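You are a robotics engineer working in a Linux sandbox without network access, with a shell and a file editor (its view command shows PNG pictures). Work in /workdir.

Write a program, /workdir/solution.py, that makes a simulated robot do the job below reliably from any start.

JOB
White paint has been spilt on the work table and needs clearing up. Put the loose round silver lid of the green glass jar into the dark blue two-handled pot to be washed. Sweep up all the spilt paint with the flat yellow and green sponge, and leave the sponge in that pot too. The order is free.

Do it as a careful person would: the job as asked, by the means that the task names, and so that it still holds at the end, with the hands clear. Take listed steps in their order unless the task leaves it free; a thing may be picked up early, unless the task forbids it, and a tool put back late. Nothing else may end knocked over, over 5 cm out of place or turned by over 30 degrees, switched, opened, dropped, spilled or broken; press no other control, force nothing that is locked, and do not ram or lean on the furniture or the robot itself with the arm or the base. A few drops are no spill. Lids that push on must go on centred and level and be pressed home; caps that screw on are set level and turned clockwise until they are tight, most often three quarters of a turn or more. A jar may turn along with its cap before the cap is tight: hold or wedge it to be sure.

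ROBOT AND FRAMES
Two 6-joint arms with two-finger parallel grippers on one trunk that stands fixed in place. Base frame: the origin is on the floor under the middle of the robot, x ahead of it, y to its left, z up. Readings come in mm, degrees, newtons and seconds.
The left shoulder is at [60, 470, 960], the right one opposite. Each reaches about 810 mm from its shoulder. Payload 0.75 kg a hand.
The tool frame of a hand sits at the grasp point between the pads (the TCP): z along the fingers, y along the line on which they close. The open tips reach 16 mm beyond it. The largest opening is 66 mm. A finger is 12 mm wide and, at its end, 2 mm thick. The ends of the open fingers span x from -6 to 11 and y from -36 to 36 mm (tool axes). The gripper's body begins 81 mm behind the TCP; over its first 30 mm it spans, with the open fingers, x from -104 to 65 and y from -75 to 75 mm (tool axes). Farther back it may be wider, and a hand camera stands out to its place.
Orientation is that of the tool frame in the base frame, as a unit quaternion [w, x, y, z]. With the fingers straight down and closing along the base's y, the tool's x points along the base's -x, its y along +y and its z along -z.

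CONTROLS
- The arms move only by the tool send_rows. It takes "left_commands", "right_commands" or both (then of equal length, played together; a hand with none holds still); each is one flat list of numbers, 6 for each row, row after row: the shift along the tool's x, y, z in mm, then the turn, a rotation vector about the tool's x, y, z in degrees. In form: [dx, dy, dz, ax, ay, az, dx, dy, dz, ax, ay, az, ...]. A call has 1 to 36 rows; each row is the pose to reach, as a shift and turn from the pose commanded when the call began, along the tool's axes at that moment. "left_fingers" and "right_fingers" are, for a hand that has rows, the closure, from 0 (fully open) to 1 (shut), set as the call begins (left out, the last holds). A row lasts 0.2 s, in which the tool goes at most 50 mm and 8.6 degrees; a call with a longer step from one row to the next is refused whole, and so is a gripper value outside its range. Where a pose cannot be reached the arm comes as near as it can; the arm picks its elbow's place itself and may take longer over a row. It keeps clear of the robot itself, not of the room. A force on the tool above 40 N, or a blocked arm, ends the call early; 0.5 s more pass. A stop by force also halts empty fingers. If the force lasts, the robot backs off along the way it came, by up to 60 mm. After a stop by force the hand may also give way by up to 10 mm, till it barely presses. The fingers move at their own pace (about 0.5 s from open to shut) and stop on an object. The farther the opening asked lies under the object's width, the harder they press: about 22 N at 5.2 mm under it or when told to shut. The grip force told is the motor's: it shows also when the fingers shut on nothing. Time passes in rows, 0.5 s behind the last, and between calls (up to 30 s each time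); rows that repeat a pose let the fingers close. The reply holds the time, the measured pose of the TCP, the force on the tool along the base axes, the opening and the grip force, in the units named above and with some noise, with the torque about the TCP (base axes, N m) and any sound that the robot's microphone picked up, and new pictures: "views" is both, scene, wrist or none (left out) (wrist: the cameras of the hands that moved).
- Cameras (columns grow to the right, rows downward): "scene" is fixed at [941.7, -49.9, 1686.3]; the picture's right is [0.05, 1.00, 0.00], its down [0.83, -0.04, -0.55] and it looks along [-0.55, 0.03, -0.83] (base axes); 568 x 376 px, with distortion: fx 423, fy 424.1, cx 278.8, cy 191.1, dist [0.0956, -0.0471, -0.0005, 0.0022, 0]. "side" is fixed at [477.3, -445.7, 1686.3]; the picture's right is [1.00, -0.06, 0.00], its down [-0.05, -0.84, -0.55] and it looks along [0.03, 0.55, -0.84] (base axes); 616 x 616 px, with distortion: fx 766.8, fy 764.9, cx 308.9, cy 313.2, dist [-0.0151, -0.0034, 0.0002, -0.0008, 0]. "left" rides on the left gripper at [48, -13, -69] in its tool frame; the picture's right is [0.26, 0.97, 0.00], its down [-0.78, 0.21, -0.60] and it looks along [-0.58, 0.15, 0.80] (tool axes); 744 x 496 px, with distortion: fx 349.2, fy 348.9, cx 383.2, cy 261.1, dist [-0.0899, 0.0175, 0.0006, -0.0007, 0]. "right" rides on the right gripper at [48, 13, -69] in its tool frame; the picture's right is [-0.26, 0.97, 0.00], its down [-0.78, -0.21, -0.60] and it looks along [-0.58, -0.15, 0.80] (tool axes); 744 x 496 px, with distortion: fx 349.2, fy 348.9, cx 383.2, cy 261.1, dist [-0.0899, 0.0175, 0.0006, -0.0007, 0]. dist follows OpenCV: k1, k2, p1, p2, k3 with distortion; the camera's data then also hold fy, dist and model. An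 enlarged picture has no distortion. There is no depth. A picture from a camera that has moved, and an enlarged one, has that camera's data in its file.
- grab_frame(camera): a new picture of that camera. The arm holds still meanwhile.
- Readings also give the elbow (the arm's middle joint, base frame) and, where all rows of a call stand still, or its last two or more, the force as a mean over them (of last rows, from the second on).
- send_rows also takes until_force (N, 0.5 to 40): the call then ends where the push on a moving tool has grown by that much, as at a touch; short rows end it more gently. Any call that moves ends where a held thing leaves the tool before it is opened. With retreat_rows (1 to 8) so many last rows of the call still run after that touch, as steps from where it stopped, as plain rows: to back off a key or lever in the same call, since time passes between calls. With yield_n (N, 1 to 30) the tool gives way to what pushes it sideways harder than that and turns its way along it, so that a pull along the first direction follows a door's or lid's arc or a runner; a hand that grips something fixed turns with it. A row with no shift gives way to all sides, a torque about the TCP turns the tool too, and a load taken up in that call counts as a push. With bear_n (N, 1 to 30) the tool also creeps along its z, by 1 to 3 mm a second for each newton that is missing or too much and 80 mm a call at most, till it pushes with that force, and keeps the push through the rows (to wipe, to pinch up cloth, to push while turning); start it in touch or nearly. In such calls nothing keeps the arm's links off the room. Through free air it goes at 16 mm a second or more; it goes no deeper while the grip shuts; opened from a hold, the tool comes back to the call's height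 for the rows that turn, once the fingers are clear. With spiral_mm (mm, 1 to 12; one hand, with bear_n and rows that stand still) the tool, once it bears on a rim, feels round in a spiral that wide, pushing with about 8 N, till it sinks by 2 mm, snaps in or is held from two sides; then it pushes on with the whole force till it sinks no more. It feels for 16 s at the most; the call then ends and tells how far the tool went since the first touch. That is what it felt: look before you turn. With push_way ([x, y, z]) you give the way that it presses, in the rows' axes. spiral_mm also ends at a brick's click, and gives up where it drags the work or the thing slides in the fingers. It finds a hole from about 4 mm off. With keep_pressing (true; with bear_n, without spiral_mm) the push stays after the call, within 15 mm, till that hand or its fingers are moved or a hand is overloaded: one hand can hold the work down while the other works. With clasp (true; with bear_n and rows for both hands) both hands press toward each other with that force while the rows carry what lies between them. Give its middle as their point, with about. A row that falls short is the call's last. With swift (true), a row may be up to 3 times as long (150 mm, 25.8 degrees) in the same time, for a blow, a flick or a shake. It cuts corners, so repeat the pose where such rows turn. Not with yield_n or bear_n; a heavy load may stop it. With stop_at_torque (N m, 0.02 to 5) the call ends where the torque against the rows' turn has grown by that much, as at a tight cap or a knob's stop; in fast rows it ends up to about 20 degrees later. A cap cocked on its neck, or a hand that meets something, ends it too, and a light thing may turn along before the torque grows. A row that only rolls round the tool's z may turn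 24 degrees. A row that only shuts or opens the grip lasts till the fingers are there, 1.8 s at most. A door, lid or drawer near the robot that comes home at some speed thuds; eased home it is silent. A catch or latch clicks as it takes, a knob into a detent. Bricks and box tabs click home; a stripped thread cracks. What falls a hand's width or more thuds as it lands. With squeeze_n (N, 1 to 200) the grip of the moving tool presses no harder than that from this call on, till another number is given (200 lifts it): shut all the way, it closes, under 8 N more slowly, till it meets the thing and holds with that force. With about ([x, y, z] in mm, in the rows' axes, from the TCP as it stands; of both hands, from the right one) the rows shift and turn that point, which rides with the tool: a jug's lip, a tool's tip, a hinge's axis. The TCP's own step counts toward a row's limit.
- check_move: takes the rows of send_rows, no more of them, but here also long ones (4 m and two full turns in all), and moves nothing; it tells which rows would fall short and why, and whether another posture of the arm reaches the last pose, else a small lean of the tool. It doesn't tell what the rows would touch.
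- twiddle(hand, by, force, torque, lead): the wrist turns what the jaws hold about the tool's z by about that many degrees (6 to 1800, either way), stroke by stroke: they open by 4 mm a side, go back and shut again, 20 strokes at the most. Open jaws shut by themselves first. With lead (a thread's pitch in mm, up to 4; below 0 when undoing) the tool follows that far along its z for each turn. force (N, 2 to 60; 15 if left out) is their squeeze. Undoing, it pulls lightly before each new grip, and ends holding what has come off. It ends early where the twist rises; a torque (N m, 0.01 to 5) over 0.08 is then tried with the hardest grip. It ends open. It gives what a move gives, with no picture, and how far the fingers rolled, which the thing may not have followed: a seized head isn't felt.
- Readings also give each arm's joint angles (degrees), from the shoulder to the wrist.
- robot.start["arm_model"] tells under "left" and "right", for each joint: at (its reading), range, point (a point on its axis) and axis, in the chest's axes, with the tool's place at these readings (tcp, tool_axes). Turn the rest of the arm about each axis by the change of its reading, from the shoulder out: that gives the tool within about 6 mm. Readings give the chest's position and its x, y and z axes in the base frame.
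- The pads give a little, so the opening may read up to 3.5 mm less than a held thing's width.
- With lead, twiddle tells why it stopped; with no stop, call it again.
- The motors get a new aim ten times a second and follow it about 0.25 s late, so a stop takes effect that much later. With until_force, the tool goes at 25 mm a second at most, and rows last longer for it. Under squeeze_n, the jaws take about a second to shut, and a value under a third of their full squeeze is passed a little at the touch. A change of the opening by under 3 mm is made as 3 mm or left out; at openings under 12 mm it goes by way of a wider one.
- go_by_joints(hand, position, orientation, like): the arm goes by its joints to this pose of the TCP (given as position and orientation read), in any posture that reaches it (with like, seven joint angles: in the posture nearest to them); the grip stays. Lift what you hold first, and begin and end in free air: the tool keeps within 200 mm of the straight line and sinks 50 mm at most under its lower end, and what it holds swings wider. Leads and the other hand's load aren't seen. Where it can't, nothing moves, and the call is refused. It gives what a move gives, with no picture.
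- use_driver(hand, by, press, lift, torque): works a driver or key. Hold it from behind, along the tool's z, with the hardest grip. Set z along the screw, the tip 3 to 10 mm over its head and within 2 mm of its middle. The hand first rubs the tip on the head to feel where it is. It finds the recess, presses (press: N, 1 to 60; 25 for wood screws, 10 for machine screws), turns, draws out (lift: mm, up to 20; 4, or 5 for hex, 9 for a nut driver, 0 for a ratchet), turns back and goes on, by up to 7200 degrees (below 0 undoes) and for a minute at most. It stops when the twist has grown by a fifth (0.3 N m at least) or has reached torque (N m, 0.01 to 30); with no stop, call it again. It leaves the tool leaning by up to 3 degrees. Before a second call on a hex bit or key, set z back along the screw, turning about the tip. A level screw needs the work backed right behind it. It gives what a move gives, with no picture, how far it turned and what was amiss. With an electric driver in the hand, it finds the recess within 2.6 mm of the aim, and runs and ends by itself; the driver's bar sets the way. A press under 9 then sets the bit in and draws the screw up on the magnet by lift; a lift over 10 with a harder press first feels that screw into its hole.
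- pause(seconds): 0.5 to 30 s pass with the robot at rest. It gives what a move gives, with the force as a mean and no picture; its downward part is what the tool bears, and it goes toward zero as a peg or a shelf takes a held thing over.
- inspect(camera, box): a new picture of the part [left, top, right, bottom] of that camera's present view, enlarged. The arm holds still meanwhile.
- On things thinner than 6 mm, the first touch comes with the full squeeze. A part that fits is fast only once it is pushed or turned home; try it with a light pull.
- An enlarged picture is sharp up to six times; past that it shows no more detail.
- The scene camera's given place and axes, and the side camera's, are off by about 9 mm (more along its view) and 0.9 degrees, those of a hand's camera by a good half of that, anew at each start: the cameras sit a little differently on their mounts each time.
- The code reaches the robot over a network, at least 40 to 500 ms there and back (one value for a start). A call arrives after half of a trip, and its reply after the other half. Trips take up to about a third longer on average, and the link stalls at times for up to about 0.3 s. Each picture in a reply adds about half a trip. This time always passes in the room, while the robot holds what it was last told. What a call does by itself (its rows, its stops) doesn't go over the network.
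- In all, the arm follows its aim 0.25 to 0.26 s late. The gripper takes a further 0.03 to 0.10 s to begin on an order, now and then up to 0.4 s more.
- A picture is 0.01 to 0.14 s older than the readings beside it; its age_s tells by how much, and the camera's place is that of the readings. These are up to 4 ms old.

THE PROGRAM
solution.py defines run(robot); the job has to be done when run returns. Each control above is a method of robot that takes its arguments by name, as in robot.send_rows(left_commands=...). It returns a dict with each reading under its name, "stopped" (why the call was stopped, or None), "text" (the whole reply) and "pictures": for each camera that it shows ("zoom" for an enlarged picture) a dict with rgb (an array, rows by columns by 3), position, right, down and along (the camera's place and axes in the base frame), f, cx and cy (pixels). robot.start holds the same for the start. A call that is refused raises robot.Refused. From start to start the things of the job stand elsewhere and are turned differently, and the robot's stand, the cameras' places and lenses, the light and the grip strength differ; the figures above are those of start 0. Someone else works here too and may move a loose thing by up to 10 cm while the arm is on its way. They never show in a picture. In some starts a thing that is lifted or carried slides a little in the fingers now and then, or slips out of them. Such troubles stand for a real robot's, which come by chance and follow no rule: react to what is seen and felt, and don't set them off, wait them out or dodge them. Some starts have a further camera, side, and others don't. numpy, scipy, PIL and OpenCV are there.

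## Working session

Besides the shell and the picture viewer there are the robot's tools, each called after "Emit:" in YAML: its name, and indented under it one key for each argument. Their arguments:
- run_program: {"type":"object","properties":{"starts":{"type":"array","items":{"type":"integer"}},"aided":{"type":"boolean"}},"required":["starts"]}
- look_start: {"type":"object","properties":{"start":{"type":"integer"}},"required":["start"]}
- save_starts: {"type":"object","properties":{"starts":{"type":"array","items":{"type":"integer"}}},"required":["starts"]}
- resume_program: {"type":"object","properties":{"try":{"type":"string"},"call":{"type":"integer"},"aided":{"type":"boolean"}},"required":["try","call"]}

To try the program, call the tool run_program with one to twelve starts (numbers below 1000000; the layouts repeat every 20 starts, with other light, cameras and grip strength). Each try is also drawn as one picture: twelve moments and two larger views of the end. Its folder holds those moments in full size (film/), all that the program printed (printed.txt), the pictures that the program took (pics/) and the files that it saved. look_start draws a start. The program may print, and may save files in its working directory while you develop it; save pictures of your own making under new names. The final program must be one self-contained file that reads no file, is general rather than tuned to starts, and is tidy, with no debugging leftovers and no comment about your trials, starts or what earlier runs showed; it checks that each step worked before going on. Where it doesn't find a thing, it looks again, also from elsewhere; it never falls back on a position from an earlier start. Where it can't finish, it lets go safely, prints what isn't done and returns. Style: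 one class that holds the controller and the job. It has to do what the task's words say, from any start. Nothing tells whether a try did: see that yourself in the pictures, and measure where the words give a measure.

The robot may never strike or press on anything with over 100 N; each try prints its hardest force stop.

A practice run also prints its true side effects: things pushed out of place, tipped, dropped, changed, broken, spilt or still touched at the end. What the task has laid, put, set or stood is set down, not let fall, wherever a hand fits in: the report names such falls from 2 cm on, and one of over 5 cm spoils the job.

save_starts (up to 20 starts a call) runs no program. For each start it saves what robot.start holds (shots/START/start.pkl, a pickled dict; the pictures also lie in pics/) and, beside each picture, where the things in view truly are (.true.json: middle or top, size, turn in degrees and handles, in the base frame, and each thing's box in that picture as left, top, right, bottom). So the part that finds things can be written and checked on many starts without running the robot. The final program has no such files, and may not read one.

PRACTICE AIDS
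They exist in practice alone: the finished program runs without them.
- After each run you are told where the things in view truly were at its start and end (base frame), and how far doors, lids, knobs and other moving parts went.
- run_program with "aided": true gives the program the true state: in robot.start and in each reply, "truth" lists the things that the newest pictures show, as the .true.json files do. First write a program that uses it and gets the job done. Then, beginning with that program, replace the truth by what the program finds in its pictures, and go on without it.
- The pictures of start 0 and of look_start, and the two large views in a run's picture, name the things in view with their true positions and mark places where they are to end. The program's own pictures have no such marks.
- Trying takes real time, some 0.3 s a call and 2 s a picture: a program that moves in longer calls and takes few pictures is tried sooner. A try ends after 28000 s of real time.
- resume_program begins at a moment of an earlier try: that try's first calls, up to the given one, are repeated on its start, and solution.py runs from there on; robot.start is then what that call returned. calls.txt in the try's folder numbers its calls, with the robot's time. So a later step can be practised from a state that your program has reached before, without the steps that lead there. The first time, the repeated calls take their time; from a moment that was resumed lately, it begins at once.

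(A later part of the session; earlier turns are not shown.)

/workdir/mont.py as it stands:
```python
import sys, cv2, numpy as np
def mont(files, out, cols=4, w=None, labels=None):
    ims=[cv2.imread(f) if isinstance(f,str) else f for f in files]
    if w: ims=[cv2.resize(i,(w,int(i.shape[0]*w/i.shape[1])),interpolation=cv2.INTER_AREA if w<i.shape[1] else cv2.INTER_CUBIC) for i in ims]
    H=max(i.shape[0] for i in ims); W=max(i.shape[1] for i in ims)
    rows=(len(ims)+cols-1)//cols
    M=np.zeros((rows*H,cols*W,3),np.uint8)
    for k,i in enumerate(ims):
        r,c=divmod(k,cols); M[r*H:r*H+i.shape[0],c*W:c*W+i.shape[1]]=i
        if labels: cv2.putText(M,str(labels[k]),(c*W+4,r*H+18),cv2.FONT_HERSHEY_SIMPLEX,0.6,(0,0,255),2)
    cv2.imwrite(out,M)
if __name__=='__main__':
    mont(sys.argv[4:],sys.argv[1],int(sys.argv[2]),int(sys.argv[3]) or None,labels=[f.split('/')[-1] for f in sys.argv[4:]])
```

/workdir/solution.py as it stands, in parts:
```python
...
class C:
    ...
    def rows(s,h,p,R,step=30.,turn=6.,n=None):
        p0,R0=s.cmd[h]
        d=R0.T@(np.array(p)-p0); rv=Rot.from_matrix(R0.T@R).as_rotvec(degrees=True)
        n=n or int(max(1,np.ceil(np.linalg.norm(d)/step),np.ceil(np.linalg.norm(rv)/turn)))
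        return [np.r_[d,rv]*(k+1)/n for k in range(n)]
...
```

```bash
cd /workdir; cat > dev/kin.py <<'E'
import numpy as np
from scipy.spatial.transform import Rotation as Rot
SH={'left':np.array([60.,470,960]),'right':np.array([60.,-470,960])}
L1,L2,L3,BEND=305.94,300.0,199.75,np.arctan2(60,300)
def Rz(a): c,s=np.cos(a),np.sin(a); return np.array([[c,-s,0],[s,c,0],[0,0,1]])
def Ry(a): c,s=np.cos(a),np.sin(a); return np.array([[c,0,s],[0,1,0],[-s,0,c]])
def fk(h,q,jac=False):
    q=np.radians(q); A=Rz(q[0]); p1=SH[h]; p2=p1+A@Ry(q[1]+BEND)[:,2]*L1
    B=A@Ry(q[1]+q[2]); w=p2+B[:,2]*L2; Cc=B@Rz(q[3]); D=Cc@Ry(q[4]); E=D@Rz(q[5]); p=w+E[:,2]*L3
    if not jac: return p,E
    ax=[np.array([0,0,1.]),A[:,1],A[:,1],B[:,2],Cc[:,1],D[:,2]]; pt=[p1,p1,p2,w,w,w]
    return p,E,np.array([np.r_[np.cross(a,p-o)/1000,a] for a,o in zip(ax,pt)]).T
def ik(h,p,R):
    w=np.array(p)-R[:,2]*L3-SH[h]; q0=np.arctan2(w[1],w[0]); r=np.hypot(w[0],w[1]); d=min(np.linalg.norm(w),L1+L2-1e-6)
    a=np.arctan2(r,w[2]); up=a-np.arccos((L1*L1+d*d-L2*L2)/(2*L1*d)); fo=a+np.arccos((L2*L2+d*d-L1*L1)/(2*L2*d))
    M=(Rz(q0)@Ry(fo)).T@R
    q3=np.arctan2(M[1,2],M[0,2]); q4=np.arccos(np.clip(M[2,2],-1,1)); q5=np.arctan2(M[2,1],-M[2,0])
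    return np.degrees([q0,up-BEND,fo-up+BEND,q3,q4,q5])
def pose(rep,h): return np.array(rep[h+'_position']), Rot.from_quat(rep[h+'_orientation'],scalar_first=True).as_matrix()
E
cat > dev/a2.py <<'E'
import sys; sys.path.insert(0,'dev')
from kin import *; import pickle
np.set_printoptions(suppress=True, precision=2, linewidth=200)
log=pickle.load(open('runs/003_start5/log.pkl','rb'))
print(ik('left',*pose(log[0][1],'left')),log[0][1]['left_joint angles'])
print(ik('right',*pose(log[0][1],'right')),log[0][1]['right_joint angles'])
X=[];Y=[]
for tag,rep,_,cmd in log[:44]:
    h='right'; q=ik(h,*pose(rep,h)); qc=ik(h,*cmd[h]); J=fk(h,q,1)[2]
    tau=J.T@np.r_[rep[h+'_wrist_force'],rep[h+'_torque']]
    print('%8s'%tag,q,'dq',qc-q,'tau',tau); X.append(qc-q);Y.append(tau)
X=np.array(X[1:]);Y=np.array(Y[1:])
for j in range(6):
    k=np.polyfit(Y[:,j],X[:,j],1); print(j,k,np.std(np.polyval(k,Y[:,j])-X[:,j]))
E
python3 dev/a2.py
```

```text
[-59.96  17.19  49.87  -0.01 113.62 -59.85] [59.9, 17.3, 0.0, 49.7, 0.1, 113.7, 59.8]
[ 59.61  11.99  57.41   0.13 111.07  59.54] [59.6, 12.2, 0.0, 57.1, 0.2, 111.3, 59.5]
   start [ 59.61  11.99  57.41   0.13 111.07  59.54] dq [0. 0. 0. 0. 0. 0.] tau [-0.09 -0.05 -0.29 -0.08 -0.29  0.01]
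      go [ 36.1   27.13  66.22 -14.93  67.34  39.53] dq [ 0.14  0.2  -0.12 -0.85 -0.56  0.43] tau [-0.5   1.28  4.59  0.41  3.59  0.03]
   pause [ 36.1   27.17  66.15 -15.    67.28  39.55] dq [ 0.15  0.16 -0.05 -0.78 -0.51  0.41] tau [-0.22  0.68  3.61  0.42  3.    0.07]
   pause [ 36.1   27.12  66.2  -15.08  67.19  39.58] dq [ 0.14  0.21 -0.1  -0.7  -0.42  0.38] tau [-0.52  0.64  3.06  0.24  2.55  0.03]
   pause [ 36.04  27.15  66.14 -14.94  67.12  39.37] dq [ 0.21  0.18 -0.04 -0.84 -0.35  0.59] tau [-0.26  0.31  2.77  0.28  2.41  0.05]
   pause [ 36.    27.28  65.95 -14.94  67.15  39.33] dq [ 0.24  0.05  0.15 -0.84 -0.38  0.63] tau [-0.9   0.02  1.82 -0.05  1.7   0.03]
    down [ 35.99  28.94  73.76 -16.48  57.59  42.67] dq [ 0.26  0.35  0.7  -0.88 -0.71  0.62] tau [-0.39 -3.6  -3.04 -0.37 -0.67  0.05]
   pause [ 36.02  28.93  73.89 -16.51  57.48  42.75] dq [ 0.23  0.36  0.56 -0.85 -0.6   0.54] tau [-0.5  -3.45 -2.6  -0.31 -0.4   0.09]
   pause [ 36.05  29.02  73.82 -16.51  57.61  42.64] dq [ 0.2   0.26  0.64 -0.85 -0.73  0.65] tau [-0.32 -2.72 -1.68 -0.27 -0.05 -0.  ]
   pause [ 36.05  29.05  73.92 -16.45  57.57  42.64] dq [ 0.2   0.24  0.54 -0.91 -0.69  0.65] tau [-0.86 -2.34 -1.11 -0.32  0.26  0.04]
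      up [ 36.07  29.04  66.27 -15.22  67.02  39.62] dq [ 0.18 -1.71 -0.17 -0.56 -0.25  0.34] tau [-0.12  4.45  3.62  0.31  0.84 -0.02]
   pause [ 36.11  28.99  66.23 -15.32  67.05  39.78] dq [ 0.14 -1.66 -0.13 -0.46 -0.28  0.18] tau [ 0.29  3.8   2.9   0.37  0.53 -0.05]
   pause [ 36.1   28.91  66.18 -15.28  67.01  39.76] dq [ 0.15 -1.58 -0.08 -0.49 -0.24  0.2 ] tau [-0.28  3.46  2.28  0.16  0.21 -0.02]
   pause [ 36.09  28.84  66.1  -15.27  66.98  39.73] dq [ 0.15 -1.51  0.   -0.51 -0.21  0.23] tau [ 0.11  2.32  1.08  0.14 -0.29 -0.01]
slowdown [ 36.09  29.02  73.82 -16.52  57.47  42.71] dq [ 0.15  0.27  0.63 -0.84 -0.59  0.58] tau [ 0.32 -2.96 -2.74 -0.14 -0.7   0.03]
   pause [ 36.08  28.98  74.01 -16.52  57.31  42.62] dq [ 0.17  0.31  0.45 -0.84 -0.43  0.67] tau [ 0.63 -3.16 -2.64 -0.08 -0.6   0.02]
   pause [ 36.09  29.08  73.94 -16.54  57.44  42.63] dq [ 0.16  0.21  0.52 -0.82 -0.56  0.67] tau [ 0.13 -3.38 -2.16 -0.18 -0.17  0.02]
      y2 [ 36.1   29.09  73.98 -16.58  57.41  42.79] dq [ 0.33  0.44  0.06 -0.82 -0.31  0.66] tau [-0.63 -0.24  1.88  0.11  1.46  0.05]
      y4 [ 36.27  29.51  73.68 -16.58  57.58  42.94] dq [ 0.35  0.27 -0.05 -0.85 -0.27  0.64] tau [-1.01  1.74  6.03  0.43  3.76  0.03]
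      y6 [ 36.44  29.74  73.33 -16.62  57.74  43.09] dq [ 0.37  0.28 -0.12 -0.85 -0.22  0.64] tau [-1.07  1.56  5.84  0.41  3.69  0.04]
      y8 [ 36.67  30.14  72.73 -16.66  58.    43.28] dq [ 0.32  0.13  0.07 -0.84 -0.25  0.6 ] tau [-1.39  2.03  5.83  0.32  3.6   0.02]
      y6 [ 36.69  30.16  72.69 -16.67  58.02  43.29] dq [ 0.12 -0.14  0.53 -0.8  -0.49  0.44] tau [ 0.22 -2.12 -1.88 -0.06 -0.51  0.05]
      y4 [ 36.69  30.18  72.72 -16.75  58.03  43.21] dq [-0.07 -0.41  0.91 -0.68 -0.72  0.38] tau [ 0.76 -2.19 -3.26 -0.07 -1.66  0.04]
      y2 [ 36.58  30.2   73.06 -16.79  58.    43.29] dq [-0.15 -0.68  0.99 -0.6  -0.91  0.15] tau [ 1.41 -1.84 -3.82 -0.03 -2.04 -0.01]
      y0 [ 36.43  30.17  73.16 -16.73  57.88  43.02] dq [-0.19 -0.88  1.29 -0.63 -1.    0.27] tau [ 0.89 -2.67 -4.25 -0.26 -2.04  0.01]
     y-2 [ 36.14  30.17  74.06 -16.58  57.42  42.73] dq [-0.08 -1.13  0.8  -0.74 -0.75  0.41] tau [ 1.25 -1.32 -4.51 -0.16 -2.75  0.01]
      z3 [ 36.16  30.19  74.06 -16.69  57.49  42.8 ] dq [-0.11 -1.29  0.46 -0.53 -0.35  0.17] tau [ 0.7   0.24 -2.38 -0.13 -2.11 -0.04]
      z6 [ 36.22  30.11  74.19 -16.73  57.77  42.83] dq [-0.16 -1.36 -0.02 -0.4  -0.17 -0.04] tau [ 0.04  2.12  1.05  0.07 -0.28 -0.03]
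      z9 [ 36.15  30.08  74.14 -16.58  58.04  42.42] dq [-0.1  -1.46 -0.32 -0.46  0.04  0.2 ] tau [-0.16  3.24  2.78  0.25  0.62 -0.03]
     z12 [ 36.13  30.06  74.   -16.45  58.6   42.24] dq [-0.07 -1.58 -0.54 -0.5  -0.05  0.21] tau [ 0.31  4.13  3.19  0.38  0.58 -0.07]
      z9 [ 36.12  30.03  73.89 -16.41  58.58  42.21] dq [-0.07 -1.41 -0.07 -0.63 -0.5   0.41] tau [ 0.2   2.58  2.05  0.28  0.63 -0.02]
      z6 [ 36.12  29.96  73.94 -16.5   58.18  42.29] dq [-0.06 -1.21  0.24 -0.63 -0.57  0.5 ] tau [ 1.13 -0.16 -2.16  0.08 -1.39 -0.  ]
      z3 [ 36.03  29.96  74.23 -16.3   57.55  42.13] dq [ 0.03 -1.06  0.29 -0.93 -0.41  0.84] tau [ 1.25 -1.41 -4.69 -0.07 -2.85  0.01]
      z0 [ 36.05  29.93  74.44 -16.48  57.15  42.54] dq [ 0.   -0.89  0.42 -0.84 -0.48  0.6 ] tau [ 1.14 -1.8  -4.57 -0.07 -2.58  0.03]
     z-3 [ 36.06  29.98  74.63 -16.62  56.85  42.68] dq [-0.01 -0.78  0.56 -0.8  -0.64  0.63] tau [ 1.59 -2.21 -4.49  0.05 -2.38  0.02]
      x3 [ 35.94  29.95  74.66 -16.6   56.83  42.67] dq [-0.09 -0.25 -0.3  -0.68 -0.36  0.29] tau [-0.    1.71  4.04  0.49  2.37  0.05]
      x6 [ 35.66  29.98  73.8  -16.52  57.05  42.22] dq [-0.01  0.21 -0.28 -0.61 -0.31  0.39] tau [ 0.    2.35  6.12  0.55  3.52 -0.06]
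      x9 [ 35.52  30.3   73.14 -16.49  57.09  42.02] dq [-0.07  0.4  -0.48 -0.5  -0.07  0.25] tau [-0.51  2.03  6.2   0.4   3.8  -0.05]
      x6 [ 35.48  30.29  73.13 -16.37  57.02  41.94] dq [ 0.17 -0.1   0.39 -0.76 -0.28  0.68] tau [-0.11 -0.98 -0.38 -0.12 -0.06 -0.03]
      x3 [ 35.54  30.37  73.97 -16.52  57.07  42.29] dq [ 0.31 -0.68  0.4  -0.75 -0.6   0.68] tau [ 0.09 -1.77 -4.14 -0.31 -2.22  0.02]
      x0 [ 35.77  30.36  74.64 -16.64  56.77  42.81] dq [ 0.29 -1.16  0.55 -0.77 -0.56  0.5 ] tau [ 0.67 -1.55 -4.9  -0.24 -2.89  0.02]
    hold [ 35.8   30.31  74.77 -16.65  56.69  42.75] dq [ 0.26 -1.11  0.42 -0.77 -0.48  0.57] tau [ 0.58 -0.62 -3.31 -0.06 -2.1   0.03]
    hold [ 35.83  30.24  74.84 -16.66  56.69  42.79] dq [ 0.22 -1.04  0.35 -0.75 -0.49  0.53] tau [ 0.46 -0.43 -2.69 -0.06 -1.73  0.02]
       j [ 36.1   29.71  67.48 -15.97  65.91  40.36] dq [-0.05 -0.51  7.71 -1.45 -9.7   2.95] tau [-0.27  4.22  2.85  0.24  0.35  0.  ]
0 [-0.13  0.11] 0.12837588612452586
1 [-0.13 -0.48] 0.6620875440376626
2 [-0.06  0.42] 1.1784607603284487
3 [ 0.15 -0.75] 0.17504442740433535
4 [ 0.05 -0.67] 1.4092679555188345
5 [2.59 0.49] 0.4111771038968459
```

```bash
cd /workdir; python3 -c "
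import pickle
log=pickle.load(open('runs/002_start5/log.pkl','rb'))
for tag,rep in log:
    if tag in('r1','l4'):
        print(tag,[ (t['name'],t['centre'],t.get('box')) for t in rep['truth']])
print(log[0][1]['truth'])
"; cat shots/5/pics/000_right.true.json | cut -c1-900; python3 - <<'E'
import cv2,numpy as np
from mont import mont
g=lambda i:(255*(i/255.)**0.5).astype('uint8')
mont([g(cv2.imread('runs/002_start5/pics/025_left.png')),g(cv2.imread('runs/002_start5/pics/015_right.png'))],'view/a.png',2,w=1000)
E
```

```text
r1 [('jar lid', [590.0, 230.0, 867.0], None), ('enamel dye pot', [655.0, 70.0, 910.0], None), ('sponge', [600.0, -90.0, 876.0], None), ('coat button', [800.0, -285.0, 862.0], None), ('badge blank', [810.0, -170.0, 863.0], None), ('coat button', [800.0, -320.0, 862.0], None), ('coat button', [835.0, -285.0, 862.0], None), ('coat button', [835.0, -320.0, 862.0], None), ('badge blank', [840.0, -95.0, 863.0], None), ('badge blank', [810.0, -20.0, 863.0], None)]
l4 [('jar lid', [590.0, 230.0, 867.0], None), ('enamel dye pot', [655.0, 70.0, 910.0], None), ('sponge', [600.0, -90.0, 876.0], None), ('badge blank', [810.0, -170.0, 863.0], None), ('badge blank', [810.0, -20.0, 863.0], None), ('badge blank', [840.0, -95.0, 863.0], None), ('coat button', [800.0, -285.0, 862.0], None), ('plywood hang tag', [800.0, 229.0, 862.0], None), ('coat button', [835.0, -285.0, 862.0], None), ('plywood hang tag', [850.0, 259.0, 862.0], None), ('plywood hang tag', [900.0, 289.0, 862.0], None), ('pattern weight', [950.0, 60.0, 880.0], None), ('pigment jar', [722.0, 470.0, 914.0], None), ('rubber stamp', [950.0, -290.0, 899.0], None)]
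[{'name': 'jar lid', 'centre': [590.0, 230.0, 867.0], 'size': [58.0, 57.0, 15.0], 'yaw': 90.0, 'tilt': 0, 'foot_top_z': [860.0, 875.0]}, {'name': 'enamel dye pot', 'centre': [655.0, 70.0, 910.0], 'size': [272.0, 189.0, 100.0], 'yaw': -180.0, 'tilt': 0, 'foot_top_z': [860.0, 960.0]}, {'name': 'sponge', 'centre': [600.0, -90.0, 876.0], 'corners': [[555.0, -60.0, 889.0], [555.0, -120.0, 863.0], [645.0, -120.0, 863.0], [645.0, -60.0, 863.0]], 'top_z': 892.0}]
{"time_s": 0.0, "things": [{"name": "jar lid", "centre": [590.0, 230.0, 867.0], "size": [58.0, 57.0, 15.0], "yaw": 90.0, "tilt": 0, "foot_top_z": [860.0, 875.0]}, {"name": "enamel dye pot", "centre": [655.0, 70.0, 910.0], "size": [272.0, 189.0, 100.0], "yaw": -180.0, "tilt": 0, "foot_top_z": [860.0, 960.0], "box": [517, 297, 631, 442]}, {"name": "sponge", "centre": [600.0, -90.0, 876.0], "corners": [[555.0, -60.0, 889.0], [555.0, -120.0, 863.0], [645.0, -120.0, 863.0], [645.0, -60.0, 863.0]], "top_z": 892.0, "box": [445, 302, 502, 370]}]}
```

View /workdir/view/a.png

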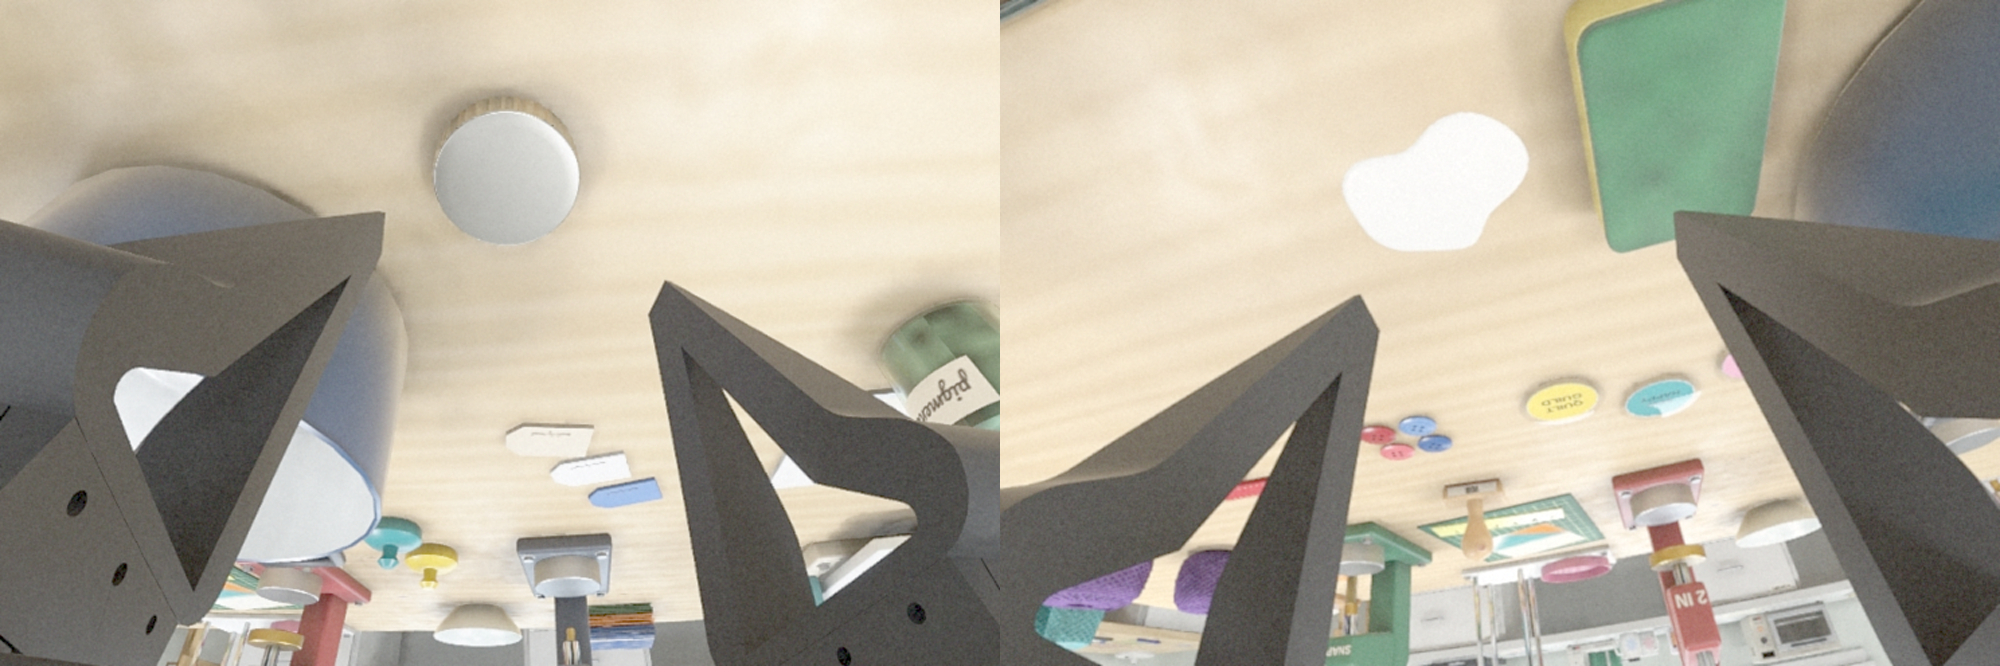

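```bash
cd /workdir; cat > dev/lib1.py <<'E'
import pickle, cv2
np.set_printoptions(suppress=True, precision=1, linewidth=200)
BAND=np.array([0.25,0.95,0.6,0.15,0.35,0.2])
def tool(az, tilt, side=0., roll=0.):
    return Rot.from_euler('ZYX',[az,-tilt,side],degrees=True).as_matrix()@np.diag([-1.,1,-1])@Rot.from_euler('z',roll,degrees=True).as_matrix()
def azim(h,p): return np.degrees(np.arctan2(p[1]-SH[h][1],p[0]-SH[h][0]))
def reach(h,p,R): return np.linalg.norm(np.array(p)-R[:,2]*L3-SH[h])
class C:
    def __init__(s,robot):
        s.r=robot; s.last=robot.start; s.log=[]
        s.cmd={h:s.pose(h) for h in SH}; s.play={h:np.zeros(6) for h in SH}
        s.keep('start',robot.start)
    def keep(s,tag,rep):
        if 'left_position' in rep: s.last=rep
        s.log.append((tag,rep,{k:v for k,v in s.last.items() if k!='pictures'},dict(s.cmd))); return rep
    def save(s): pickle.dump(s.log,open('log.pkl','wb'))
    def pose(s,h): return pose(s.last,h)
    def send(s,tag,**kw):
        for h in ('left','right'):
            if h+'_commands' in kw:
                l=np.array(kw[h+'_commands'][-1]); p0,R0=s.cmd[h]
                s.cmd[h]=(p0+R0@l[:3],R0@Rot.from_rotvec(l[3:],degrees=True).as_matrix())
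                kw[h+'_commands']=[float(x) for x in np.ravel(kw[h+'_commands'])]
        return s.keep(tag,s.r.send_rows(**kw))
    def show(s,h,tag,p,R):
        rep=s.last; p1,R1=s.pose(h)
        print(tag,h[0],'t',rep['time'],'p',p1,'e',p1-p,Rot.from_matrix(R1@R.T).as_rotvec(degrees=True),'F',rep[h+'_wrist_force'],'w',rep[h+'_grip_width'],rep[h+'_finger_force'],rep['stopped'] or '', [l for l in rep['text'].split('\n') if not l.startswith(('left_','right_','chest','time')) and 'allow a turn' not in l] or '')
    def go(s,h,p,R,tag='go',step=25.,hold=1,**kw):
        p=np.array(p,float); p0,R0=s.pose(h); q0=ik(h,p0,R0); pl=s.play[h].copy()
        rv=Rot.from_matrix(R0.T@R).as_rotvec()
        n=int(max(1,np.ceil(np.linalg.norm(p-p0)/step),np.ceil(np.degrees(np.linalg.norm(rv))/5)))
        pc,Rc=fk(h,q0+pl); rows=[]; ref=q0.copy()
        for k in range(1,n+1):
            q=ik(h,p0+(p-p0)*k/n,R0@Rot.from_rotvec(rv*k/n).as_matrix())
            mv=np.abs(q-ref)>0.07; pl=np.where(mv,np.sign(q-ref)*BAND,pl); ref=np.where(mv,q,ref)
            pk,Rk=fk(h,q+pl); rows.append(np.r_[Rc.T@(pk-pc),Rot.from_matrix(Rc.T@Rk).as_rotvec(degrees=True)])
        out=[];prev=np.zeros(6)
        for r in rows:
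            m=int(max(1,np.ceil(np.linalg.norm(r[:3]-prev[:3])/48),np.ceil(np.linalg.norm(r[3:]-prev[3:])/8)))
            out+=[prev+(r-prev)*(i+1)/m for i in range(m)]; prev=r
        rep=s.send(tag,**{h+'_commands':out+out[-1:]*hold},**kw)
        s.play[h]=np.clip(q+pl-ik(h,*s.pose(h)),-BAND,BAND)
        s.show(h,tag,p,R)
        return rep
    def grip(s,h,v,**kw):
        rep=s.send('grip',**{h+'_commands':[np.zeros(6)]*3,h+'_fingers':v},**kw); s.show(h,'grip',*s.pose(h)); return rep
    def pic(s,cam,tag): return s.keep(tag,s.r.grab_frame(camera=cam))
E
cat > dev/e3.py <<'E'
def run(robot):
    c=C(robot); T={t['name']:t for t in robot.start['truth']}
    sp=np.array(T['sponge']['centre']); lid=np.array(T['jar lid']['centre']); pot=np.array(T['enamel dye pot']['centre'])
    co=np.array(T['sponge']['corners'])[:,:2]; e=[co[1]-co[0],co[2]-co[1]]; e=max(e,key=np.linalg.norm); yaw=np.degrees(np.arctan(e[1]/e[0]))
    h='right'
    c.go(h,[470,-200,1120],tool(10,15)); c.pic(h,'survey')
    c.go(h,[540,-260,1030],tool(10,15)); c.pic(h,'paint')
    c.go(h,[560,-330,950],tool(10,5)); c.pic(h,'open')
    c.grip(h,0.5); c.pic(h,'half'); c.grip(h,1.0); c.pic(h,'shut'); c.grip(h,0.)
    for t in range(20,60,2):
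        R=tool(yaw,t); g=sp+[-8,0,6]
        if max(reach(h,g-R[:,2]*k,R) for k in (0,60,130))<596: break
    print('tilt',t)
    c.go(h,g-R[:,2]*130,R); c.go(h,g-R[:,2]*130,R); c.pic(h,'far')
    c.go(h,g-R[:,2]*60,R); c.go(h,g-R[:,2]*60,R); c.go(h,g-R[:,2]*60,R); c.pic(h,'near')
    c.go(h,[420,-250,1100],tool(10,15))
    h='left'
    c.go(h,[470,250,1120],tool(-20,15)); c.pic(h,'survey')
    R=tool(azim(h,lid),15); g=lid+[0,0,10]
    c.go(h,g-R[:,2]*130,R); c.go(h,g-R[:,2]*130,R); c.pic(h,'far')
    c.go(h,g-R[:,2]*55,R); c.go(h,g-R[:,2]*55,R); c.go(h,g-R[:,2]*55,R); c.pic(h,'near')
    c.grip(h,0.5); c.pic(h,'half'); c.grip(h,1.0); c.pic(h,'shut'); c.grip(h,0.)
    a=azim(h,pot); u=np.array([np.cos(np.radians(a)),np.sin(np.radians(a)),0]); R=tool(a,30)
    p=SH[h]+u*600; p[2]=1060
    c.go(h,g-tool(a,15)[:,2]*180,tool(a,20))
    c.go(h,p,R); c.go(h,p,R); c.pic(h,'pot')
    p=SH[h]+u*655; p[2]=1010
    c.go(h,p,R); c.go(h,p,R); c.pic(h,'pot2')
    c.save()
E
cat dev/kin.py dev/lib1.py dev/e3.py > solution.py
```

```text
(no output)
```

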